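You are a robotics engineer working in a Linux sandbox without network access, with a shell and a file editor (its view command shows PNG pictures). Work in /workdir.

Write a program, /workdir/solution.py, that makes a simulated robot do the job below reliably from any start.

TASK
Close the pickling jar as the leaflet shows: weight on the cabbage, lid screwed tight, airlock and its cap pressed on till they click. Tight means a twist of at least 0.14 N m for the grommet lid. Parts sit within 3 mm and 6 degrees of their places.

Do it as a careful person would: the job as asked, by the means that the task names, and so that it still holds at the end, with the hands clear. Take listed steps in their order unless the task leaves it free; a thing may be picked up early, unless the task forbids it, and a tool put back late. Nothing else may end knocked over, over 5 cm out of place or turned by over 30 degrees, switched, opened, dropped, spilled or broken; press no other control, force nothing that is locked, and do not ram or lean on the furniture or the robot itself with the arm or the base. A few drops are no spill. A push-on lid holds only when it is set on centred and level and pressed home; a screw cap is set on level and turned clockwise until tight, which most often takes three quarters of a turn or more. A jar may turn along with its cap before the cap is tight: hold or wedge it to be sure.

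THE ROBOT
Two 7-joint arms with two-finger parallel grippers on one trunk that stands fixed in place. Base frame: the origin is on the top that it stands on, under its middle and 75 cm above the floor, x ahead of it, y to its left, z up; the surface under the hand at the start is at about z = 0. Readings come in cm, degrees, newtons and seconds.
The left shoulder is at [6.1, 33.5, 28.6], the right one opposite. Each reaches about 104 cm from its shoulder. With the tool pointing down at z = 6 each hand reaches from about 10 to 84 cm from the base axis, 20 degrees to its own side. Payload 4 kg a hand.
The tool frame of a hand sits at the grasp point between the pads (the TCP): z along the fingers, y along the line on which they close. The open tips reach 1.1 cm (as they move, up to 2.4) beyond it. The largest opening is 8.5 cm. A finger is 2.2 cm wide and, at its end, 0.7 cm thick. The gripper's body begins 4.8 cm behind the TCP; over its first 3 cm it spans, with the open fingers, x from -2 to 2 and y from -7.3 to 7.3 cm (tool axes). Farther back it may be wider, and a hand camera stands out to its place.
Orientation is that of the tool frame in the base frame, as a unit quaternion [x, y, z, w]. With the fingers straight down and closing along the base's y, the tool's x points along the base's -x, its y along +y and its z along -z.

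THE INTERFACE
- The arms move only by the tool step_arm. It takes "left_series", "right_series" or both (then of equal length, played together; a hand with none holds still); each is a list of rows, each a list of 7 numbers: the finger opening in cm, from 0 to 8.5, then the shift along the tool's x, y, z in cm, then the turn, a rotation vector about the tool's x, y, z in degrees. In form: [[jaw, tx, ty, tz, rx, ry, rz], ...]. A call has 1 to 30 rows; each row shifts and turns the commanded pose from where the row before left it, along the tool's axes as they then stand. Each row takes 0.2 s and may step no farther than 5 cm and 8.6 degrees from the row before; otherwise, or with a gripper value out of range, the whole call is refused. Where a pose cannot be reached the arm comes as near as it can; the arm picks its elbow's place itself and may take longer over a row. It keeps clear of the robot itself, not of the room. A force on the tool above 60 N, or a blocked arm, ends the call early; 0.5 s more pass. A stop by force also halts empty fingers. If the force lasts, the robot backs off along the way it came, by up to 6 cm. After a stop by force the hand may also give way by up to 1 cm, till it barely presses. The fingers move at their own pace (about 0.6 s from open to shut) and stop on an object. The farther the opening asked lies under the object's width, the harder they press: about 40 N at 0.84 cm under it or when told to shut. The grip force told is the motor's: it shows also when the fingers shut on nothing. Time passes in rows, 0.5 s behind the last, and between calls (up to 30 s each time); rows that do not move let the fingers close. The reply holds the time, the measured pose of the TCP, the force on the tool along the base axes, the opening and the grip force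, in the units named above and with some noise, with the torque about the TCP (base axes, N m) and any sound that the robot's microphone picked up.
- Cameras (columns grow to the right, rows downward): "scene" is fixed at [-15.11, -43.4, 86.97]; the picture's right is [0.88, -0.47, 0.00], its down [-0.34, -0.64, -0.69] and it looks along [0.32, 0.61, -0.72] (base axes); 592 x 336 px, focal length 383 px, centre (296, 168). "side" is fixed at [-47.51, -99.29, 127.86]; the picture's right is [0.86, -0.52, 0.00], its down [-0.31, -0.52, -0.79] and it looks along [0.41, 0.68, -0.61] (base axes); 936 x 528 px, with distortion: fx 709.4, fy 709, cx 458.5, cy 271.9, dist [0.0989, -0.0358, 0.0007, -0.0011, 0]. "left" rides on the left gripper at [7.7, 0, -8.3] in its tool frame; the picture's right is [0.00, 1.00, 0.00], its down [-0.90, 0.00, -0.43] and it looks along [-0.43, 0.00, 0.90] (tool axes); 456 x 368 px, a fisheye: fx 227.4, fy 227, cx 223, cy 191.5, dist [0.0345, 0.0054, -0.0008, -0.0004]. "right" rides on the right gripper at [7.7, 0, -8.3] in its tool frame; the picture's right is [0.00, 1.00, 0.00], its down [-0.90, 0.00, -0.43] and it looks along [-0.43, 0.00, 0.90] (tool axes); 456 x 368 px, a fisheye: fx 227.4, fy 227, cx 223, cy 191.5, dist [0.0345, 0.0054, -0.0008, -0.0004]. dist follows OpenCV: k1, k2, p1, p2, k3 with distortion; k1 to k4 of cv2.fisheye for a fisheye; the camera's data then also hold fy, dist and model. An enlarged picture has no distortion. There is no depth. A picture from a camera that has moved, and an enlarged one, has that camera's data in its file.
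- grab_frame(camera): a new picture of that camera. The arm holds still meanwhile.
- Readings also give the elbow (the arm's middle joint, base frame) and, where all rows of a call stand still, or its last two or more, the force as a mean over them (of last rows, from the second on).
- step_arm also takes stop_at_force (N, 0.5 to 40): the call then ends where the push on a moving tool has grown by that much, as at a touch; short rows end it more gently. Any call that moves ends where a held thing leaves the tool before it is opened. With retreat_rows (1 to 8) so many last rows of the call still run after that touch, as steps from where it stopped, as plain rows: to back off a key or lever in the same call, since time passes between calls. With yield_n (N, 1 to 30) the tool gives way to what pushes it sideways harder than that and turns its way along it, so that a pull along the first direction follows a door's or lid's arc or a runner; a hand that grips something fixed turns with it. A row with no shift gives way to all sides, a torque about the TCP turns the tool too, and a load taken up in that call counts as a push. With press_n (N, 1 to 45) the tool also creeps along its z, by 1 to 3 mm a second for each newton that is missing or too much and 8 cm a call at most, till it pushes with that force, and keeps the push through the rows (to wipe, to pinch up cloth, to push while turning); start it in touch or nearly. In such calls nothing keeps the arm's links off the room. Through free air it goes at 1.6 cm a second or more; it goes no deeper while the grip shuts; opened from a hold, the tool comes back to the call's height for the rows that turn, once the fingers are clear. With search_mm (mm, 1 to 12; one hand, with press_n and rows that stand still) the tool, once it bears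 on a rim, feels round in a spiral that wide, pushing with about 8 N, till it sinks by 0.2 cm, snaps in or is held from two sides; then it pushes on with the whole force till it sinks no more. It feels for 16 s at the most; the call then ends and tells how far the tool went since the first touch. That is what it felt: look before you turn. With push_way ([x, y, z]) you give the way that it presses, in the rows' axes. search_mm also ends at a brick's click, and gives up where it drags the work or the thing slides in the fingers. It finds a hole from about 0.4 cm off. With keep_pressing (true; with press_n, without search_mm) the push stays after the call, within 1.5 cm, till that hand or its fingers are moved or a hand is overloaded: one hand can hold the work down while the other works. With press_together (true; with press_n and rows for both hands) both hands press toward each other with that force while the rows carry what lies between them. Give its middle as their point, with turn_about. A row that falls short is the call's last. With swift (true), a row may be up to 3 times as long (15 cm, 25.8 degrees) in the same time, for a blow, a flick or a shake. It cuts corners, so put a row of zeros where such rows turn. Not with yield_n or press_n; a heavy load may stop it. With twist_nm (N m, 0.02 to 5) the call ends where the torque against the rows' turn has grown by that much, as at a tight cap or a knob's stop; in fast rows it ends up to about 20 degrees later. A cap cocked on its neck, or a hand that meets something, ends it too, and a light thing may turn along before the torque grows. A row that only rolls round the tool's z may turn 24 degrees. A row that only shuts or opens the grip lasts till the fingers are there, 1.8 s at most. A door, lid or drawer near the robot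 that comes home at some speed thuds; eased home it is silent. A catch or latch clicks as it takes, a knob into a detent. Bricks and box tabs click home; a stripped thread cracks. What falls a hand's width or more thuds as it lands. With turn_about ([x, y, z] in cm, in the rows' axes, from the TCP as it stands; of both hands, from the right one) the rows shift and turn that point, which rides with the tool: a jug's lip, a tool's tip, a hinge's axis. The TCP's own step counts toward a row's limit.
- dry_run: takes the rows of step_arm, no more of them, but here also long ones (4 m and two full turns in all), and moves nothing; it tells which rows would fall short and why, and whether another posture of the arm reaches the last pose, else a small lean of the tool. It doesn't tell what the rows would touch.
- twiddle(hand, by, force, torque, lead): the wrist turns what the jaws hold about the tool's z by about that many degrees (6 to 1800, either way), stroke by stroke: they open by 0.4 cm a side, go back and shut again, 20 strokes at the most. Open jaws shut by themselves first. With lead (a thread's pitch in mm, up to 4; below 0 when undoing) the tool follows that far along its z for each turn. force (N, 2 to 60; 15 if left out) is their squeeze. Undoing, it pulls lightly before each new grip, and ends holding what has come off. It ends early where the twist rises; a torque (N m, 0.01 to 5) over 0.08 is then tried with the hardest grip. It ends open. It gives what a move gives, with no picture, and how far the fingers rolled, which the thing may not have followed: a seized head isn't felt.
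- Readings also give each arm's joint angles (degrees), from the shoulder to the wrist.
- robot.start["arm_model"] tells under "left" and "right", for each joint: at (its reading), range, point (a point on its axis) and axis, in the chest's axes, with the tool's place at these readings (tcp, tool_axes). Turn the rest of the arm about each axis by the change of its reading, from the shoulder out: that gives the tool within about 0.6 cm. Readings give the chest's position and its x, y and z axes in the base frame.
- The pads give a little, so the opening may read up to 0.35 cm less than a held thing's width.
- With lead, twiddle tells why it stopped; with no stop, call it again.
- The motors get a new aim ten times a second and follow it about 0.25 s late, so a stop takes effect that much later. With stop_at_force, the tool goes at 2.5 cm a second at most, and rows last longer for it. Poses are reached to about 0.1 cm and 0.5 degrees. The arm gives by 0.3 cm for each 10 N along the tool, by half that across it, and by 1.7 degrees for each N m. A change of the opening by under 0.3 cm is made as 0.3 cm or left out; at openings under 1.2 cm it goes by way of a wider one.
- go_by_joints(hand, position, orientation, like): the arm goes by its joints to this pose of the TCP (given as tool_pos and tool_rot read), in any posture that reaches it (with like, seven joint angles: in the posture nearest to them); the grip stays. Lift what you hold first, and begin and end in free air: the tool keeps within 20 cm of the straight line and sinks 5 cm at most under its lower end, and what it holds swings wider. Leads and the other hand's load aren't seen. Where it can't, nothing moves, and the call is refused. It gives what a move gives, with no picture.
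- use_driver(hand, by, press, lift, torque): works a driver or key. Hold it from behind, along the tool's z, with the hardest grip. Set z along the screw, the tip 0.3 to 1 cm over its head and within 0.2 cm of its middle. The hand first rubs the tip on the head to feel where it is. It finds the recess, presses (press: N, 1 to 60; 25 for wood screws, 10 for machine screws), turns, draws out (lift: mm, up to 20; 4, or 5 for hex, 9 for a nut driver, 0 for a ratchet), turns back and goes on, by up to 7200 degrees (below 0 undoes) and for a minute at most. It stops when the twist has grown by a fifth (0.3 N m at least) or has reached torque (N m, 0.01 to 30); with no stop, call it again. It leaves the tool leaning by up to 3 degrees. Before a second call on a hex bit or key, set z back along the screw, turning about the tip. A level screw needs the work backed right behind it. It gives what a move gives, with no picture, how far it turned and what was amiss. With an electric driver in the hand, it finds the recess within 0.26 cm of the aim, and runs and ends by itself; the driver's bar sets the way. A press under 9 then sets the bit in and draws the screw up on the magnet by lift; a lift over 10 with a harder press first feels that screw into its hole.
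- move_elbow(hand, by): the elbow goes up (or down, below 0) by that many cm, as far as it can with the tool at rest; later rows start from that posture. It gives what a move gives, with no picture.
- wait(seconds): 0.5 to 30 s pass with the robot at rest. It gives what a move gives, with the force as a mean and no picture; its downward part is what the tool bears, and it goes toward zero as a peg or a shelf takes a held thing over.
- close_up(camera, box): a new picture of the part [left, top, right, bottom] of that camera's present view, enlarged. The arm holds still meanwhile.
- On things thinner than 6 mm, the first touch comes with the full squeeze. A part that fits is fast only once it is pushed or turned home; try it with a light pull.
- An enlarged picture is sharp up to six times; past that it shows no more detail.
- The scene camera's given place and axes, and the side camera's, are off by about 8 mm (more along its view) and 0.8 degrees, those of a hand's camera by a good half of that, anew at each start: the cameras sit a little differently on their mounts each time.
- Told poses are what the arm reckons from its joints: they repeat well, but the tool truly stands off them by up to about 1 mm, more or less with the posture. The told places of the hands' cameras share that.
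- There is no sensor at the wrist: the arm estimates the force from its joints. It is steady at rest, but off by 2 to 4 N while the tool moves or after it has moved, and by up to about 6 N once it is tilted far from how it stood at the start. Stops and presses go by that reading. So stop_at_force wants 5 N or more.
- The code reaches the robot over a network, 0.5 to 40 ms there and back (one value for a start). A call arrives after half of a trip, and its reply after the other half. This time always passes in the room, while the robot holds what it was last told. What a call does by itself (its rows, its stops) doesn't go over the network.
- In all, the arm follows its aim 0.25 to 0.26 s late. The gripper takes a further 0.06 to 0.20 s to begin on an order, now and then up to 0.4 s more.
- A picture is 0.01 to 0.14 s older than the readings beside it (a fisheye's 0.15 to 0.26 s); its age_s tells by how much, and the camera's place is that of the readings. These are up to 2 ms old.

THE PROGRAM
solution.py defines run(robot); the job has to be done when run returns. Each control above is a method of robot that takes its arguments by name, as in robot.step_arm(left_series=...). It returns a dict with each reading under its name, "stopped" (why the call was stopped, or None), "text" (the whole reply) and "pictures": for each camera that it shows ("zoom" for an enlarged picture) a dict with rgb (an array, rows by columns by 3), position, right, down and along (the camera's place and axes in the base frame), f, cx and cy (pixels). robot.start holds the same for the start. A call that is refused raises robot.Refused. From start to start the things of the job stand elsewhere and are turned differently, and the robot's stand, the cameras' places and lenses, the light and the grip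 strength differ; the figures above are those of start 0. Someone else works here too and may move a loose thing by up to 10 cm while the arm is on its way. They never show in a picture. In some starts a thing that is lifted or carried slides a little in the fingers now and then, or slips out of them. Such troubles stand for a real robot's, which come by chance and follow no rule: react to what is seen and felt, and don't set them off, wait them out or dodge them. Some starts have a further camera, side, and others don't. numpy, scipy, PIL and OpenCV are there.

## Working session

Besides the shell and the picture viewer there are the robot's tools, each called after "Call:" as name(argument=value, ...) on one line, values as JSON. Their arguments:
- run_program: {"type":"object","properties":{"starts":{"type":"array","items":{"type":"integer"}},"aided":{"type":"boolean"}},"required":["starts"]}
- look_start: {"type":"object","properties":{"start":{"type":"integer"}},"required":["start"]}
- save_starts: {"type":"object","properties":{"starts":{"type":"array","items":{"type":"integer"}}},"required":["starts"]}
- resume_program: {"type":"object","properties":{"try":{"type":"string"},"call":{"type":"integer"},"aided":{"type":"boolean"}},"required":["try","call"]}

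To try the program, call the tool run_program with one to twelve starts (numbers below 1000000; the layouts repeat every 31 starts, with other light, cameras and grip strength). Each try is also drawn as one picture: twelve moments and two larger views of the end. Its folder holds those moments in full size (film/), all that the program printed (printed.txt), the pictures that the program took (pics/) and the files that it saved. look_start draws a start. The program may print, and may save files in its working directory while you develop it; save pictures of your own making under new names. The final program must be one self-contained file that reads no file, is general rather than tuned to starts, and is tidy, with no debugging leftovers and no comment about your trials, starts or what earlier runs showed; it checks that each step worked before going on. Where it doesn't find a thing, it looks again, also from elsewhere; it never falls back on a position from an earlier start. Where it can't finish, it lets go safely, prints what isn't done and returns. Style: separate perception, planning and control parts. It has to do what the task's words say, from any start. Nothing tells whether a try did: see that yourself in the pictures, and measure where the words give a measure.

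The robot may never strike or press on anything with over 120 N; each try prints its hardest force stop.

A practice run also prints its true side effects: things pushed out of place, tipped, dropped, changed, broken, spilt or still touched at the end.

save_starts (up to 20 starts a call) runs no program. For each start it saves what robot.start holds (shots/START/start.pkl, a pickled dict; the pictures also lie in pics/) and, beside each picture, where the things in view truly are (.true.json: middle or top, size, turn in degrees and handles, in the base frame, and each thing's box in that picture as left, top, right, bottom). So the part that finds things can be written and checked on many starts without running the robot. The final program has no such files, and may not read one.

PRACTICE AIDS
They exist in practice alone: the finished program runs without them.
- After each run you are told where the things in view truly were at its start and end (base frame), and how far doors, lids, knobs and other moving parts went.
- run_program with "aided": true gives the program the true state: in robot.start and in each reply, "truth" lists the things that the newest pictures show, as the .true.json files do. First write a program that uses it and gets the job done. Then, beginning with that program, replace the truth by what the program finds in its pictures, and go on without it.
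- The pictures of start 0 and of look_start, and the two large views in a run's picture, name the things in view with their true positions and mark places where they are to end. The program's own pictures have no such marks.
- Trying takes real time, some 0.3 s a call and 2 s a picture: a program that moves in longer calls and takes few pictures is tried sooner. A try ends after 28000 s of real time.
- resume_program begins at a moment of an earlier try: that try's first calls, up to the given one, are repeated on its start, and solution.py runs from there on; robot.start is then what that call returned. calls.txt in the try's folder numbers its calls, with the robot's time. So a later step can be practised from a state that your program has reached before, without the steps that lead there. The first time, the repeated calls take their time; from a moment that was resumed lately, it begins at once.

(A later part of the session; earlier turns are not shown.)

View /workdir/v/m.png

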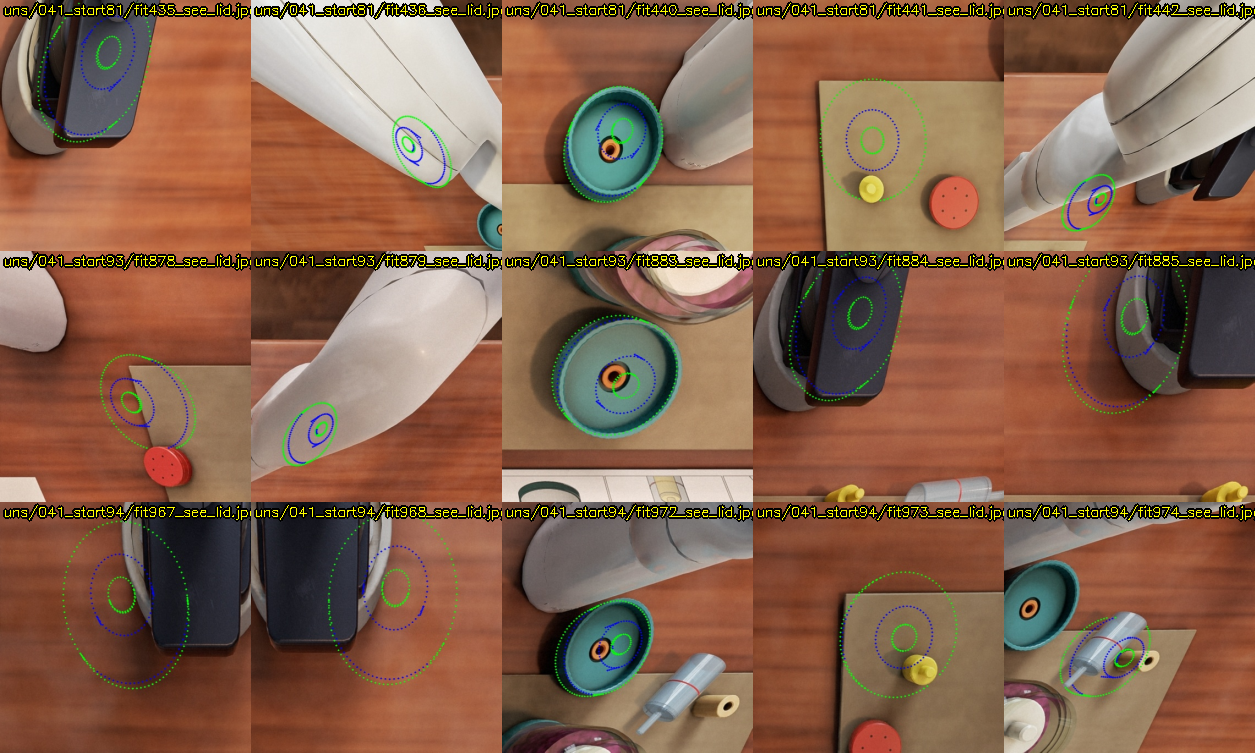

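```bash
cd /workdir; cat src/a_geo.py src/b_parts.py
```

```text
"""Close a pickling jar: weight, screw lid, airlock cup, float bell and vent cap.

Lengths are in cm, angles in degrees, forces in N and torques in N m.
The file holds, in this order: geometry, models, perception, planning, control and the job.
"""
import itertools
from dataclasses import dataclass, replace
from functools import lru_cache, partial, reduce

import cv2
import numpy as np
from scipy.optimize import least_squares
from scipy.spatial.transform import Rotation


# ======================================================================================
# Geometry
# ======================================================================================

AHEAD, LEFT, UP = np.eye(3)


def norm(vectors):
    return np.sqrt(np.einsum("...i,...i", vectors, vectors))


def unit(vectors):
    return vectors / np.maximum(norm(vectors), 1e-9)[..., None]


def turn(vector):
    """Matrix of a rotation vector in degrees."""
    return cv2.Rodrigues(np.radians(np.asarray(vector, float)))[0]


def turn_vector(matrix):
    return np.degrees(Rotation.from_matrix(matrix).as_rotvec())


def angle(a, b):
    return np.degrees(np.arctan2(norm(np.cross(a, b)), np.sum(a * b, axis=-1)))


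def align(a, b):
    """The smallest rotation that takes direction a to direction b."""
    return turn(unit(np.cross(a, b)) * angle(a, b))


def heading(azimuth):
    return turn(azimuth * UP) @ AHEAD


def basis(axis):
    """Axes (as columns) whose z is the given axis and whose y is level."""
    level = np.cross(UP, axis)
    level = unit(level) if norm(level) > 0.1 else unit(np.cross(axis, AHEAD))
    return np.column_stack([np.cross(level, axis), level, axis])


def box_distance(coordinates, low, high):
    """Signed distance to a box along the axes; the points come as one array per coordinate."""
    excess = [np.maximum(a - values, values - b) for values, a, b in zip(coordinates, low, high)]
    return np.sqrt(sum(np.maximum(e, 0) ** 2 for e in excess)) + np.minimum(reduce(np.maximum, excess), 0)


def line_distance(points, start, end):
    way = np.subtract(end, start)
    share = np.clip((points - start) @ way / (way @ way), 0, 1)
    return norm(points - start - share[..., None] * way)


@dataclass(frozen=True, eq=False)
class Pose:
    """A frame: its origin and its axes (as columns)."""
    origin: np.ndarray
    axes: np.ndarray

    def outer(self, points):
        return np.asarray(points) @ self.axes.T + self.origin

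    def inner(self, points):
        return (points - self.origin) @ self.axes

    def shifted(self, shift):
        return Pose(self.origin + shift, self.axes)

    def turned(self, rotation, pivot):
        return Pose(pivot + rotation @ (self.origin - pivot), rotation @ self.axes)

    def steps_to(self, goal, length, degrees):
        """Evenly spaced poses after this one, up to the goal."""
        shift, roll = goal.origin - self.origin, turn_vector(goal.axes @ self.axes.T)
        count = int(np.ceil(max(norm(shift) / length, norm(roll) / degrees, 1)))
        return [Pose(self.origin + shift * i / count, turn(roll * i / count) @ self.axes)
                for i in range(1, count + 1)]


@dataclass(frozen=True, eq=False)
class Place:
    """Where a round part is: the middle of its foot and the direction from foot to top."""
    foot: np.ndarray
    axis: np.ndarray

    def at(self, height):
        return self.foot + height * self.axis

    def raised(self, height):
        return Place(self.at(height), self.axis)

    def seen_from(self, pose):
        return Place(pose.inner(self.foot), self.axis @ pose.axes)

    def carried_by(self, pose):
        return Place(pose.outer(self.foot), pose.axes @ self.axis)

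    def polar(self, points):
        """Radius and height of points in the part's own frame."""
        offset = points - self.foot
        height = offset @ self.axis
        return np.sqrt(np.maximum(norm(offset) ** 2 - height ** 2, 0)), height

    def circle(self, radius, height, count):
        phase = np.linspace(0, 2 * np.pi, count, endpoint=False)
        spokes = np.column_stack([np.cos(phase), np.sin(phase)]) @ basis(self.axis)[:, :2].T
        return self.at(height) + radius * spokes

    @property
    def tilt(self):
        return angle(self.axis, UP)


# ======================================================================================
# Models of the parts and of the hand
# ======================================================================================

@dataclass(frozen=True)
class Hold:
    """A stretch of a part that the pads can take."""
    width: float
    lowest: float       # the pads stay above this height of the part
    reach: float        # how far the tips go past the part's axis
    play: float = 2.0   # by how much the fingers open wider on their way in
    cost: float = 0.0


@dataclass(frozen=True)
class Part:
    name: str
    rings: tuple        # its body: inner radius, outer radius, bottom, top
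    looks: tuple = ()   # what a camera sees of it: radius, bottom, top, tint
    marks: tuple = ()   # dark lines drawn round it: radius, height
    rests: tuple = (0,)     # tilts at which it is laid out on the bench
    tumbles: tuple = ()     # and those at which it may also come to rest after a fall
    holds: tuple = ()
    rough_holds: tuple = ()     # good enough to move it into the open
    seat: float = 0.0   # height of its foot above the jar's foot once it is home
    entry: float = 0.0  # from this far above its seat it may touch something
    drop: float = 0.0   # how far above its seat it may be let go
    play: tuple = ()    # how far beside and above its seat, and how tilted, it can be once it is set on
    crown: Hold = None  # where the fingertips can press on it from above
    knob: Hold = None   # where they can take it again once it lies in its place

    @property
    def radius(self):
        return max(ring[1] for ring in self.rings)

    @property
    def height(self):
        return max(ring[3] for ring in self.rings)

    @property
    def extent(self):
        return np.hypot(self.radius, self.height / 2)

    def middle(self, place):
        return place.at(self.height / 2)

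    def resting(self, spot, axis):
        """Its place with a given axis, its middle over a spot and its lowest point as high as that spot."""
        place = Place(spot - axis * self.height / 2, axis)
        return Place(place.foot + (spot[2] - self.skin(place)[:, 2].min()) * UP, axis)

    def distance(self, place, points):
        polar = place.polar(points)
        return np.min([box_distance(polar, (inner or -outer, bottom), (outer, top))
                       for inner, outer, bottom, top in self.rings], axis=0)

    def sits(self, place, jar):
        """Whether it stands on the jar, centred, level and low enough."""
        beside, height = jar.polar(place.foot)
        return beside < self.play[0] and -1 < height - self.seat < self.play[1] and place.tilt < self.play[2]

    def skin(self, place):
        """Points spread over the outside of the part."""
        return np.vstack([place.circle(outer, height, 16) for _, outer, bottom, top in self.rings
                          for height in np.linspace(bottom, top, 2 + int((top - bottom) / 2))])


JAR = Part("jar",
           rings=((0, 5.1, 0, 1.5), (0, 4.85, 1.5, 9.2), (4.5, 4.85, 9.2, 11.4), (3.6, 3.95, 11.4, 13.4)),
           looks=((4.6, 1.3, 9.2, "purple"), (5.16, 0.3, 1.3, "teal")))
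WEIGHT = Part("weight",
              rings=((0, 3.3, 0, 1.4), (0, 0.9, 1.4, 3.6)),
              looks=((3.32, 0.25, 1.2, "pale"), (0.9, 1.2, 3.45, "pale")),
              tumbles=(90, 137.5, 180), holds=(Hold(1.8, 1.85, 0.8),),
              rough_holds=(Hold(1.8, 1.85, 0.8), Hold(6.6, 0.2, 0.8, 1.5, 1.0), Hold(6.6, 1.4, 0.8, 1.5, 1.0)),
              seat=9.2, entry=4.6, drop=0.9, play=(1.5, 0.8, 6), knob=Hold(1.8, 2.5, 0.8, 1.0))
LID = Part("lid",
           rings=((4.1, 4.5, 0, 1.2), (0, 4.5, 1.2, 1.6), (0, 2.25, 1.6, 3.4), (0.42, 0.9, 3.4, 3.6)),
           looks=((4.533, 0.15, 1.6, "teal"), (2.165, 1.6, 3.4, "teal"), (0.92, 3.4, 3.6, "orange")),
           holds=(Hold(4.5, 2.0, 0.7),), seat=12.2, entry=1.6, play=(0.8, 1.0, 6))
CUP = Part("airlock cup",
           rings=((0, 0.4, 0, 2.6), (0, 1.75, 2.6, 2.9), (1.55, 1.75, 2.9, 8.8)),
           looks=((1.745, 2.63, 8.83, "pale"), (0.41, 0.03, 2.63, "pale")), marks=((1.75, 5.55),),
           rests=(90,), tumbles=(180,), holds=(Hold(3.5, 4.4, 1.0), Hold(3.5, 5.6, 0.6, 1.2, cost=1.5)),
           rough_holds=tuple(Hold(3.5, lowest, 0.4, 1.2, abs(lowest - 4.6) / 2) for lowest in (3.2, 4.6, 6.0, 7.0)),
           seat=13.2, entry=3.0, play=(0.5, 0.8, 6), crown=Hold(2.7, 9.1, 0, 0))
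BELL = Part("float bell",
            rings=((0, 1.05, 0, 3.4), (0, 0.4, 3.4, 5.2)),
            looks=((1.055, 0.01, 3.36, "yellow"), (0.403, 3.36, 5.2, "yellow")),
            rests=(0, 90), holds=(Hold(0.8, 3.9, 0.5, 1.5),),
            rough_holds=(Hold(2.1, 0.6, 0.5, 1.5), Hold(2.1, 0.6, 0.15, 1.2, 1.0), Hold(2.1, -0.4, 0.15, 1.2, 1.5)),
            seat=17.0, entry=5.4, drop=2.2, play=(0.7, 1.0, 12), knob=Hold(0.8, 4.65, 1.1, 1.7))
CAP = Part("vent cap",
           rings=((0, 2.15, 0, 2.0),),
           looks=((2.168, 0.1, 1.96, "red"),),
           tumbles=(90,), holds=(Hold(4.3, 0.45, 0.8), Hold(4.3, 0.45, 0.5, 1.0, cost=1.5)),
           rough_holds=tuple(Hold(4.3, lowest, reach, play, cost) for lowest in (0.0, 0.45, 1.2)
                             for reach, play, cost in ((0.8, 2.0, 0.0), (0.5, 1.0, 1.5))),
           seat=21.2, entry=1.3, play=(0.5, 0.6, 6), crown=Hold(0, 2.3, 0, 0))
SOCKET = Part("socket", rings=((0, 1.4, 0, 3.0),))
PARTS = (JAR, LID, WEIGHT, CUP, BELL, CAP)

CAP_BORE = 1.78
THREAD_PITCH = 0.4
THREAD_RISE = 0.6       # a lid that is only set on stands this much above its seat
BOARD_HALF = np.array([13.5, 26.0])
BOARD_TOP = 1.1
SOCKET_AT = (-10.0, 18.5, BOARD_TOP)
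OPEN = 8.5
CAMERA = Pose(np.array([7.7, 0, -8.3]), np.array([[0, -0.903, -0.430], [1, 0, 0], [0, -0.430, 0.903]]))


def tool_axes(azimuth, tilt, axis=UP):
    """Fingers down along an axis and tilted about their closing line; below 0 the camera is the lower side."""
    return basis(axis) @ turn(azimuth * UP) @ np.diag([-1.0, 1.0, -1.0]) @ turn(tilt * LEFT)


def tip_reach(width):
    """How far the fingertips stand out beyond the TCP at this opening."""
    return np.sqrt(5.715 ** 2 - (width / 2 - 0.55) ** 2) - 3.256


def hand_boxes(width):
    """The gripper as boxes in the tool frame: low corner, high corner, margin to keep."""
    tip, gap = tip_reach(width), width / 2
    finger = [((-1.1, gap, tip - 0.6), (1.1, gap + 0.8, tip), 0.2),
              ((-1.1, gap, tip - 3.8), (1.1, gap + 1.4, tip - 0.6), 0.2),
              ((-2.0, gap, tip - 6.0), (2.0, min(gap + 3.6, 7.4), tip - 3.8), 0.4),
              ((-2.0, 0.0, -9.5), (2.0, 6.3 + 0.13 * width, -4.8), 0.5)]
    mirrored = [((low[0], -high[1], low[2]), (high[0], -low[1], high[2]), margin) for low, high, margin in finger]
    cameras = [((3.5, -1.5, -11.6), (9.8, 1.5, -8.2), 0.7), ((3.3, -4.6, -16.8), (8.0, 4.6, -14.0), 0.7),
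               ((-5.6, -1.5, -12.0), (-2.0, 1.5, -8.0), 0.5)]
    return finger + mirrored + cameras


@lru_cache(maxsize=None)
def hand_balls(width):
    """The hand as balls in the tool frame: rows of x, y, z and radius."""
    balls = [(0, 0, -depth, 4.6) for depth in (11.5, 14, 17, 20, 23, 27)]
    for low, high, margin in hand_boxes(width):
        ticks = [np.linspace(a, b, 2 + int((b - a) / (0.5 + 3 * margin))) for a, b in zip(low, high)]
        balls += [(*point, margin) for point in itertools.product(*ticks)]
    return np.array(balls)


@dataclass(frozen=True, eq=False)
class Load:
    """A part in the hand, with its place in the tool frame."""
    part: Part
    place: Place
    width: float

    def pose_for(self, goal, azimuth):
        """The tool pose that puts the part at a place, turned about its axis by azimuth."""
        axes = tool_axes(azimuth, 0, goal.axis) @ align(self.place.axis, -UP)
        return Pose(goal.foot - axes @ self.place.foot, axes)

    def pose_near(self, goal, pose):
        """The tool pose that puts the part at a place with the least turn from a given pose."""
        axes = align(pose.axes @ self.place.axis, goal.axis) @ pose.axes
        return Pose(goal.foot - axes @ self.place.foot, axes)

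    def balls(self):
        skin = self.part.skin(self.place)
        return np.column_stack([skin, np.full(len(skin), 0.5)])


def is_hidden(eye, points, width, load=None):
    """Which points (tool frame) the fingers or their load hide from the eye."""
    way = points - eye
    way = np.where(np.abs(way) < 1e-9, 1e-9, way)
    hidden = np.zeros(len(points), bool)
    for low, high, _ in hand_boxes(width)[:8]:
        near, far = (np.subtract(low, 0.15) - eye) / way, (np.add(high, 0.15) - eye) / way
        entry, leave = np.minimum(near, far).max(axis=1), np.maximum(near, far).min(axis=1)
        hidden |= (entry < leave) & (entry > 0) & (entry < 1)
    if load is not None:
        rays = eye + unit(way)[:, None] * np.arange(6, 20, 0.6)[:, None]
        hidden |= load.part.distance(load.place, rays).min(axis=1) < 0.5
    return hidden
```

```bash
cd /workdir; cat src/d_plan.py
```

```text
# ======================================================================================
# Planning
# ======================================================================================

TRAVEL_HEIGHT = 33.0    # hand and load stay above this while the arm goes by its joints


class Arm:
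    """Kinematics of one arm: a shoulder and a wrist of three joints each, and an elbow."""
    REACH = (25.0, 72.0)

    def __init__(self, start, side):
        model = start["arm_model"][side]
        chest = Pose(np.array(start["chest position"]), np.array(start["chest axes"]).T)
        self.side = side
        self.known = self.joints = np.array(model["at"])
        self.limits = np.array(model["range"]) + [4, -4]
        self.points = chest.outer(model["point"])
        self.joint_axes = unit(np.array(model["axis"]) @ chest.axes.T)
        self.tool = Pose(chest.outer(model["tcp"]), chest.axes @ np.array(model["tool_axes"]).T)
        self.upright, points, axes = self.forward(np.zeros(7))
        self.signs = np.sign(axes[:, 1] + axes[:, 2])
        self.shoulder = np.array([*points[0, :2], points[1, 2]])
        self.links = np.diff([*points[[1, 3, 5], 2], self.upright.origin[2]])

    def forward(self, joints):
        """The tool's pose, and a point on and the direction of each joint's axis."""
        frame, points, axes = Pose(np.zeros(3), np.eye(3)), [], []
        for point, axis, change in zip(self.points, self.joint_axes, joints - self.known):
            points.append(frame.outer(point))
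            axes.append(frame.axes @ axis)
            frame = frame.turned(turn(axes[-1] * change), points[-1])
        return Pose(frame.outer(self.tool.origin), frame.axes @ self.tool.axes), np.array(points), np.array(axes)

    def stretch(self, pose):
        return pose.origin - self.links[2] * pose.axes[:, 2] - self.shoulder

    def reaches(self, pose):
        return self.REACH[0] < norm(self.stretch(pose)) < self.REACH[1]

    def climb(self, pose, rise):
        """Poses that lead up by some height, bent toward or away from the shoulder where the reach ends."""
        poses = []
        for height in np.linspace(0, rise, 1 + int(np.ceil(max(rise, 0) / 7)))[1:]:
            stretch = self.stretch(pose) + height * UP
            level = stretch * [1, 1, 0]
            near, far = np.sqrt(np.maximum(np.add(self.REACH, (1, -1)) ** 2 - stretch[2] ** 2, 0))
            poses.append(pose.shifted(height * UP + unit(level) * np.clip(norm(level), near, far) - level))
        return poses

    def postures(self, pose, swivel):
        """Joint angles within the limits that reach a pose, with the elbow swung out by swivel."""
        upper, lower, _ = self.links
        stretch = self.stretch(pose)
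        span, way = norm(stretch), unit(stretch)
        along = (upper ** 2 - lower ** 2 + span ** 2) / (2 * span)
        elbow = along * way + np.sqrt(upper ** 2 - along ** 2) * turn(swivel * way) @ unit(UP - way * way[2])
        found = []
        for flip in (1, -1):
            first, second = self._bearing(elbow, flip)
            frame = turn(first * UP) @ turn(second * LEFT)
            third, fourth = self._bearing((stretch - elbow) @ frame, 1)
            rest = (frame @ turn(third * UP) @ turn(fourth * LEFT)).T @ pose.axes @ self.upright.axes.T
            for twist in (1, -1):
                fifth, sixth = self._bearing(rest[:, 2], twist)
                seventh = np.degrees(np.arctan2(twist * rest[2, 1], -twist * rest[2, 0]))
                found.append(self.signs * [first, second, third, fourth, fifth, sixth, seventh])
        return [joints for joints in found if self.slack(joints) > 0]

    @staticmethod
    def _bearing(way, sign):
        return np.degrees([np.arctan2(sign * way[1], sign * way[0]), sign * np.arctan2(norm(way[:2]), way[2])])

    def slack(self, joints):
        return min((joints - self.limits[:, 0]).min(), (self.limits[:, 1] - joints).min())

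    def follow(self, poses):
        """The easiest unbroken series of postures along poses, with its cost, or None."""
        spans = [norm(self.stretch(pose)) for pose in poses]
        spare = min(min(spans) - self.REACH[0], self.REACH[1] - max(spans))
        if spare < 0:
            return None
        for swivel in (0, 20, -20, 40, -40):
            choices, paths = [self.postures(pose, swivel) for pose in poses], []
            for first in choices[0] if all(choices) else []:
                path = [first]
                for choice in choices[1:]:
                    path.append(min(choice, key=lambda joints: np.abs(joints - path[-1]).sum()))
                path = np.array(path)
                if np.abs(np.diff(path[:, 4:], axis=0)).max(initial=0) < 40:
                    cost = (abs(swivel) / 25 + max(0, 3 - spare) / 2 + np.abs(path[:, [2, 4]]).max() / 100
                            + max(0, 20 - self.slack(path)) / 15 + max(0, 25 - np.abs(path[:, 5]).min()) / 10
                            + np.abs(first - self.joints).max() / 400)
                    paths.append((cost, path))
            if paths:
                return min(paths, key=lambda entry: entry[0])
        return None

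    def drift(self, poses):
        """The postures that the arm takes by itself along poses: it moves its joints as little as it can."""
        path = [self.joints]
        for goal in poses:
            pose, points, axes = self.forward(path[-1])
            slopes = np.vstack([np.radians(np.cross(axes, pose.origin - points).T), axes.T])
            path.append(path[-1] + np.linalg.pinv(slopes) @ [*(goal.origin - pose.origin), *turn_vector(goal.axes @ pose.axes.T)])

    def balls(self, joints):
        """The arm from the middle of the upper arm to the wrist, as balls in the base frame."""
        shoulder, elbow, wrist = self.forward(joints)[1][[1, 3, 5]]
        centres = np.vstack([np.linspace(shoulder, elbow, 7)[3:], np.linspace(elbow, wrist, 8)[1:]])
        return np.column_stack([centres, np.full(len(centres), 6.5)])


class Bench:
    """What is known of the surroundings: the board, the parts, and the zones to keep out of."""

    def __init__(self, board=None, places=()):
        self.board = board
        self.places = dict(places)

    def without(self, part):
        return Bench(self.board, (entry for entry in self.places.items() if entry[0] is not part))

    def floor(self, point):
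        """Height of the surface under a point."""
        on_board = self.board is None or np.all(np.abs(self.board.inner(point)[:2]) < BOARD_HALF)
        return BOARD_TOP if on_board else 0.0

    def floor_distance(self, points):
        board = box_distance(self.board.inner(points).T, (*-BOARD_HALF, -5), (*BOARD_HALF, BOARD_TOP))
        return np.minimum(points[:, 2], board)

    def fixture_distance(self, points):
        """Distance to the robot's stand, to the leaflet behind the board and to the rest of the table."""
        across, along, height = self.board.inner(points).T
        leaflet = np.maximum(0.94 * (BOARD_HALF[0] + 1 - across) + 0.34 * height, height - 28)
        beyond = np.maximum(BOARD_HALF[1] + 21 - np.abs(along), height - 38)
        mirrored = np.column_stack([points[:, 0], np.abs(points[:, 1]), points[:, 2]])
        return np.min([leaflet, beyond,
                       box_distance((norm(points[:, :2]), height), (-5, -5), (5, 8.7)),
                       box_distance(points.T, (-11.5, -2.7, 8.5), (7.8, 2.7, 10.4)),
                       line_distance(points, (0, 0, 10), (-24, 0, 90)) - 2.5,
                       line_distance(mirrored, (6, 33, 0), (6, 33, 30)) - 4.7,
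                       norm(mirrored - (6, 33, 28)) - 7.0,
                       SOCKET.distance(Place(self.board.outer(SOCKET_AT), UP), points)], axis=0)

    def clearance(self, balls, apart_from=None, floor=True):
        """The gap left between balls and the surroundings."""
        points = balls[:, :3]
        gaps = self.fixture_distance(points)
        if floor:
            gaps = np.minimum(gaps, self.floor_distance(points))
        for part, place in self.places.items():
            near = norm(points - part.middle(place)) < part.extent + balls[:, 3] + 3
            if part is not apart_from and near.any():
                gaps[near] = np.minimum(gaps[near], part.distance(place, points[near]))
        return (gaps - balls[:, 3]).min()


def placed_balls(poses, balls):
    return np.vstack([np.column_stack([pose.outer(balls[:, :3]), balls[:, 3]]) for pose in poses])


def body_balls(width, load=None):
    hand = hand_balls(round(width, 1))
    return hand if load is None else np.vstack([hand, load.balls()])


def lowest_point(pose, width, load):
    balls = placed_balls([pose], body_balls(width, load))
    return (balls[:, 2] - balls[:, 3]).min()


def filled_in(poses, length=2.5):
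    return poses[:1] + [step for a, b in zip(poses, poses[1:]) for step in a.steps_to(b, length, 15.0)]


def over(start, goal):
    """From one pose to another: first up, then across, then down."""
    rise = goal.origin[2] - start.origin[2]
    return [start.shifted(rise * UP) if rise > 0 else goal.shifted(-rise * UP), goal]


@dataclass(frozen=True, eq=False)
class Route:
    """Poses to go through, the first of them in free air."""
    arm: Arm
    poses: list
    lead: list          # the way down to them from the travelling height
    joints: np.ndarray  # the posture in which to begin that way
    cost: float


@dataclass(frozen=True)
class Grasp:
    """How a part is taken: where along it, and at what tilt of the fingers against its axis."""
    part: Part
    hold: Hold
    tilt: float
    skew: float = 0.0   # a lying part may be met at a slant
    sweep: int = 0      # how far the hand is to turn it clockwise

    @property
    def span(self):
        """The opening at which the pads meet the part."""
        skew = np.radians(abs(self.skew))
        return (self.hold.width + 2.2 * np.sin(skew)) / np.cos(skew)

    @property
    def opening(self):
        return min(self.span + self.hold.play, OPEN)

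    @property
    def height(self):
        """Where along the part the middle line of the pads crosses its axis."""
        tilt = np.radians(abs(self.tilt))
        return self.hold.lowest + self.hold.reach * np.cos(tilt) + 1.1 * np.sin(tilt)

    def pose(self, place, azimuth):
        axes, centre = tool_axes(azimuth, self.tilt, place.axis), place.at(self.height)
        pose = Pose(centre + (self.hold.reach - tip_reach(self.hold.width)) * axes[:, 2], axes)
        return pose.turned(turn(self.skew * UP), centre)

    def load(self):
        place = Place(np.zeros(3), UP)
        return Load(self.part, place.seen_from(replace(self, skew=0).pose(place, 0)), self.hold.width)


class Planner:
    """Finds grasps, viewpoints and routes that the arm can reach and that touch nothing."""

    def __init__(self, bench):
        self.bench = bench
        self.variety = 0.0      # lets other choices win, after the best ones have failed
        self.dice = np.random.default_rng(0)

    def cheapest(self, options, check, count=1):
        """The best results of check over (cost, option) pairs, which are tried in order of their cost."""
        found = []
        options = [(cost + self.variety * self.dice.random() ** 0.2, option) for cost, option in options]
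        for cost, option in sorted(options, key=lambda entry: entry[0]):
            if len(found) >= count + 9 or (len(found) >= count and cost + 0.7 > found[count - 1][0]):
                break
            route = check(option)
            if route is not None:
                found.append((cost + route.cost, option, route))
                found.sort(key=lambda entry: entry[0])
        return [(option, replace(route, cost=cost - self.variety)) for cost, option, route in found[:count]]

    def route(self, arm, poses, width, load=None, wanted=1.0, beyond=()):
        """Check a series of poses; those beyond it only have to be in reach. None if it cannot be done."""
        hand = body_balls(width)
        if not all(map(arm.reaches, poses)) or self.bench.clearance(placed_balls(poses[-1:], hand)) < 0:
            return None
        lead = [*arm.climb(poses[0], TRAVEL_HEIGHT - lowest_point(poses[0], width, load))[::-1], poses[0]]
        dense = filled_in(lead + poses[1:])
        balls = placed_balls(dense, hand)
        if self.bench.clearance(balls) < 0:
            return None
        if load:
            along, at_end = (self.bench.clearance(placed_balls(series, load.balls()), load.part, False)
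                             for series in (dense, dense[-1:]))
            if along < min(-0.25, at_end - 0.1):
                return None
        followed = arm.follow(dense + filled_in([poses[-1], *beyond])[1:])
        if followed is None:
            return None
        cost, path = followed
        gap = self.bench.clearance(np.vstack([balls[balls[:, 3] > 0.3], *map(arm.balls, path[::-3])]))
        return Route(arm, poses, lead, path[0], cost + 2 * max(0, wanted - gap) / wanted) if gap > 0 else None

    def arm_keeps_clear(self, arm, poses):
        """Whether the arm, left to itself from its present posture, can follow poses and touches nothing."""
        dense = filled_in(poses)
        if not all(map(arm.reaches, dense)):
            return False
        path = arm.drift(dense)
        return arm.slack(path) > -3 and self.bench.clearance(np.vstack([*map(arm.balls, path[::2])])) > 0

    def way_in(self, arm, start, width, load):
        """A pose to which a load can go on the level toward the middle of the board and then rise, or None."""
        middle = load.part.middle(load.place.carried_by(start))
        along = self.bench.board.inner(middle)[1]
        shift = (self.bench.board.outer((1.0, np.clip(along, -10, 10), 0)) - middle) * [1, 1, 0]
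        balls, rise = body_balls(width, load), TRAVEL_HEIGHT - lowest_point(start, width, load)
        for length in np.arange(norm(shift), 2, -1.5):
            goal = start.shifted(length * unit(shift))
            poses = [start, goal, *arm.climb(goal, rise)]
            if self.bench.clearance(placed_balls(filled_in(poses, 1.5)[1:], balls)) > 0.7 and self.arm_keeps_clear(arm, poses):
                return goal
        return None

    def crossings(self, route, start, width, load):
        """Ways on straight lines from a pose to the first one of a route, the lowest first."""
        ends = [(pose, lowest_point(pose, width, load)) for pose in (start, route.poses[0])]
        for level in np.arange(max(height for _, height in ends), TRAVEL_HEIGHT + 4, 4.0):
            up, down = ([pose, *route.arm.climb(pose, level - height)] for pose, height in ends)
            across = filled_in([up[-1], down[-1]])
            if (self.bench.clearance(placed_balls(across, body_balls(width, load))) > 1.0
                    and self.arm_keeps_clear(route.arm, up + down[::-1] + route.poses[1:])):
                yield up[1:] + down[::-1]

    def deliveries(self, arm, load, count=1):
        """Routes that bring a held part straight down onto its seat, or as near as it may be let go."""
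        part = load.part
        seat = self.bench.places[JAR].raised(part.seat)
        unseen = is_hidden(CAMERA.origin, part.skin(load.place), load.width).mean()
        poor_view = 6 * max(0, unseen - 0.5) + max(0, angle(CAMERA.axes[:, 2], -load.place.axis) - 50) / 20

        def check(azimuth):
            pose = load.pose_for(seat, azimuth)
            for drop in np.arange(0, part.drop + 0.01, 0.15):
                if self.bench.clearance(placed_balls([pose.shifted(drop * UP)], body_balls(load.width + 1))) > 0:
                    poses = [pose.shifted(height * UP) for height in (part.entry + 1.5, drop)]
                    route = self.route(arm, poses, load.width + 1, wanted=1.5)
                    return route and replace(route, cost=route.cost + drop)
            return None

        return [route for _, route in self.cheapest([(poor_view, 140 * i) for i in range(18)], check, count)]

    def set_downs(self, arm, load, count=1, below=None):
        """Routes that put a held part down on a free spot of the board: upright, lying, or at worst as it hangs.

        With below, only rests with less than that tilt will do.
        """
        part, bench = load.part, self.bench
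        rests = [(0, UP)] * (0 in part.rests)
        if 90 in part.rests + part.tumbles and (below or 180) > 90:
            rests += [(1 if 90 in part.rests else 3, axis) for axis in (LEFT, -LEFT, -AHEAD, AHEAD)]
        if below is None:
            hanging = tool_axes(0, 0) @ load.place.axis
            rests.append((8 + angle(hanging, UP) / 20, hanging))
        options = []
        for across, along in itertools.product((-7, -2, 3, 8), range(-20, 21, 5)):
            spot = bench.board.outer((across, along, BOARD_TOP))
            cramp = self.cramp(part, spot)
            for cost, axis in rests if cramp < 3.5 else []:
                place = part.resting(spot, axis)
                poses = [load.pose_for(place, azimuth) for azimuth in range(0, 360, 30)]
                options += [(cost + cramp + (angle(pose.axes[:, 2], -UP) / 40) ** 2, pose) for pose in poses]
        found = self.cheapest(options, lambda pose: self.route(arm, [pose.shifted(3 * UP), pose], load.width + 2, load), count)
        return [route for _, route in found]

    def pickups(self, arms, part, holds, skews, onward, count=3):
        """Ways to take a part from which onward(arm, load) finds a route: (grasp, route) pairs."""
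        place, known = self.bench.places[part], {}

        def check(option):
            arm, grasp, azimuth, slanting = option
            key, pose = (arm, grasp.hold, grasp.tilt), grasp.pose(place, azimuth)
            start = pose.shifted(6 * (-pose.axes[:, 2] if slanting else UP))
            if known.get(key) == [] or grasp.height < 0.2 or not arm.reaches(pose) or not self.fits_round(grasp, start, pose):
                return None
            route = self.route(arm, [start, pose], grasp.opening, grasp.load())
            if route and key not in known:
                known[key] = onward(arm, grasp.load())
            return replace(route, cost=route.cost + known[key][0].cost) if route and known[key] else None

        options = []
        tilts = (0, 5, 10, 15, 20, 27, 35, 45, 55, 65, 73, 81, 90, 99, 107, 115, 125, 135, 150, 165, 180)
        for tilt, azimuth in itertools.product({*tilts, *(-tilt for tilt in tilts)}, range(0, 360, 10)):
            axes = tool_axes(azimuth, tilt, place.axis)
            lean, roll = angle(axes[:, 2], -UP), abs(angle(axes[:, 1], UP) - 90)
            if lean < 60 and roll < 35:
                for hold, skew, (arm, extra) in itertools.product(holds, skews, arms):
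                    cost = extra + hold.cost + roll / 12 + (lean / 35) ** 2 + abs(tilt) / 30 + abs(skew) / 10
                    options += [(cost + 0.3 * slanting, (arm, Grasp(part, hold, tilt, skew), azimuth, slanting))
                                for slanting in range(1 + (lean > 8))]
        return [(option[1], route) for option, route in self.cheapest(options, check, count)]

    def to_the_jar(self, arms, part):
        """Ways to take a part so that it can be put in its place."""
        return self.pickups(arms, part, part.holds, (0,), self.deliveries)

    def into_the_open(self, arms, part):
        """Ways to take a part that lies badly, only to put it down turned over or with more room."""
        tilt, holds = self.bench.places[part].tilt, part.rough_holds or part.holds
        skews = (0, 15, -15, 28, -28, 40, -40) if 90 in part.rests and abs(tilt - 90) < 30 else (0,)
        tumbled = tilt > max(part.rests) + 35
        return (tumbled and self.pickups(arms, part, holds, skews, partial(self.set_downs, below=tilt - 30))
                or self.pickups(arms, part, holds, skews, self.set_downs))

    def rakes(self, arms, part):
        """Ways to draw a part that cannot be taken toward more room with a fingertip: (opening, route) pairs."""
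        place = self.bench.places[part]
        middle, skin, floor = part.middle(place), part.skin(place), self.bench.floor(part.middle(place))
        rest = Planner(self.bench.without(part))

        def check(option):
            arm, width, touching, way, length = option
            hand = body_balls(width)[:, :3]
            starts = (touching.shifted(-back * way) for back in np.arange(0.5, 7, 0.4))
            start = next((pose for pose in starts if part.distance(place, pose.outer(hand)).min() > 0.4), None)
            for above in [] if start is None else [start.shifted(3 * UP), start.shifted(2 * UP - 5 * start.axes[:, 2])]:
                poses = [above, start, *(pose.shifted((length + 0.4) * way) for pose in (start, above))]
                route = self.route(arm, poses[:2], width) and rest.route(arm, poses, width)
                if route:
                    return route
            return None

        moves, options = [], []
        for way, length in itertools.product(map(heading, range(0, 360, 15)), (3, 6)):
            swept = np.vstack([skin + step * way for step in range(1, length + 1)])
            free = rest.bench.clearance(np.column_stack([swept, np.zeros(len(swept))]), None, False) > 0.3
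            gain = self.cramp(part, middle) - self.cramp(part, middle + length * way)
            if free and gain > 0.3 and self.bench.floor_distance(swept).min() > -0.2:
                moves.append((2 * abs(np.sin(2 * np.radians(angle(way, place.axis)))) - 2 * gain, way, length))
        for (arm, extra), azimuth, tilt, finger, lift in itertools.product(arms, range(0, 360, 15), range(-50, 51, 10), (0, 1, -1), (0.1, 1.0)):
            axes, width = tool_axes(azimuth, tilt), OPEN * abs(finger)
            pose = Pose(middle - axes @ (0, finger * OPEN / 2, tip_reach(width)), axes)
            pose = pose.shifted((floor + lift - lowest_point(pose, width, None)) * UP)
            if arm.reaches(pose) and rest.bench.clearance(placed_balls([pose], body_balls(width))) > 0:
                options += [(cost + extra + lift + (tilt / 35) ** 2, (arm, width, pose, way, length)) for cost, way, length in moves]
        return [(option[1], route) for option, route in self.cheapest(options, check, 3)]

    def cramp(self, part, spot):
        """How awkward a spot is for a part: near other things, or close under a shoulder."""
        room = self.bench.clearance(np.array([[*spot[:2], 3.0, part.extent]]), part, False)
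        return max(0, 9 - room) / 2 + max(0, 30 - np.hypot(spot[0] - 6, abs(spot[1]) - 33)) / 8

    def fits_round(self, grasp, start, pose):
        """Whether the open fingers get round the part, and close, without meeting anything."""
        closed = placed_balls([pose], body_balls(grasp.hold.width))
        return (self.bench.clearance(closed, grasp.part) > 0
                and self.bench.clearance(placed_balls(start.steps_to(pose, 1.0, 15.0)[2:], body_balls(grasp.opening))) > 0)

    def viewpoint(self, arm, part, choices, width, load=None, distance=22.0, then=()):
        """A route from a pose in which the hand's camera sees a part clearly, on through further poses.

        choices lists (cost, tool axes).
        """
        place = self.bench.places[part]
        skin, middle = part.skin(place), place.at(part.height * 0.6)
        others = [(other, there) for other, there in self.bench.places.items() if norm((there.foot - place.foot)[:2]) > 2]

        def check(pose):
            rays = unit(CAMERA.inner(pose.inner(skin)))
            if (np.any(np.abs(rays[:, :2]) > (0.8, 0.7))
                    or is_hidden(CAMERA.origin, pose.inner(skin), width, load).mean() > 0.03
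                    or self.bench.clearance(placed_balls([pose], body_balls(width, load))) < 1.2):
                return None
            poses = [pose, *over(pose, then[0])] if then else [pose]
            route = self.route(arm, poses, width, load, 1.0 if then else 3.0, then[1:])
            if route is None:
                return None
            eye = pose.outer(CAMERA.origin)
            rays = (eye + (skin - eye) * np.linspace(0.2, 0.95, 24)[:, None, None]).reshape(-1, 3)
            gaps = np.min([self.bench.fixture_distance(rays), *(other.distance(there, rays) for other, there in others)], axis=0)
            blocked = (gaps < 0).reshape(24, -1).any(axis=0).mean()
            return replace(route, poses=poses + list(then[1:]), cost=route.cost + 10 * blocked) if blocked < 0.4 else None

        in_cup = part is BELL and place.foot[2] > JAR.height
        options, best_slant = [], 36 if part is JAR else 0 if in_cup else 18
        for (cost, axes), upward, sideways, extra in itertools.product(choices, (0, 9, 18, 27), (0, -20, 20, -36, 36), (0, 6, 12, 20)):
            way = axes @ CAMERA.axes @ turn(upward * AHEAD) @ turn(sideways * LEFT) @ UP
            slant = angle(way, -UP)
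            if slant < 62 and (part is not CAP or abs(way @ place.axis) > 0.5):     # its ends tell which way up it is
                pose = Pose(middle - (distance + extra) * way - axes @ CAMERA.origin, axes)
                options.append((cost + extra / 6 + abs(sideways) / 30 + ((slant - best_slant) / 18) ** 2, pose))
        found = self.cheapest(options, check)
        return found[0][1] if found else None

    def from_above(self, arms, part, hold, sweeps=(0,), tilts=(0, 5, 10, 20, 30), azimuths=range(0, 360, 30)):
        """Ways to meet a part on the jar from above and turn clockwise by a sweep: (grasp, route) pairs."""
        place = self.bench.places[part]

        def check(option):
            arm, grasp, azimuth = option
            poses = [grasp.pose(place, azimuth - turned) for turned in range(0, grasp.sweep + 1, 15)]
            return self.route(arm, [poses[0].shifted(3.5 * UP), *poses], grasp.opening, wanted=2.0)

        options = [(extra + abs(tilt) / 4 + (max(sweeps) - sweep) / 40, (arm, Grasp(part, hold, tilt, sweep=sweep), azimuth))
                   for arm, extra in arms for tilt in {*tilts, *(-tilt for tilt in tilts)}
                   for sweep in sweeps for azimuth in azimuths]
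        return [(option[1], route) for option, route in self.cheapest(options, check, 3)]

    def regrips(self, arms, part, offset):
        """Ways to take a part by its knob where it lies off centre in its place.

        The pads lie along the weight's offset and close along the bell's; only their corners fit into the cup.
        """
        azimuths = np.degrees(np.arctan2(offset[1], offset[0])) + np.array([0, 180, 15, -15, 165, -165])
        if part is WEIGHT:
            return self.from_above(arms, part, part.knob, azimuths=azimuths)
        return Planner(self.bench.without(CUP)).from_above(arms, part, part.knob, tilts=(45,), azimuths=azimuths + 90)

    def swing_is_clear(self, arm, goal, width, load):
        """Whether hand and load stay clear while the joints go evenly to a posture."""
        poses = [arm.forward(joints)[0] for joints in np.linspace(arm.joints, goal, 25)]
        return self.bench.clearance(placed_balls(poses, body_balls(width, load))) > 0.5
```

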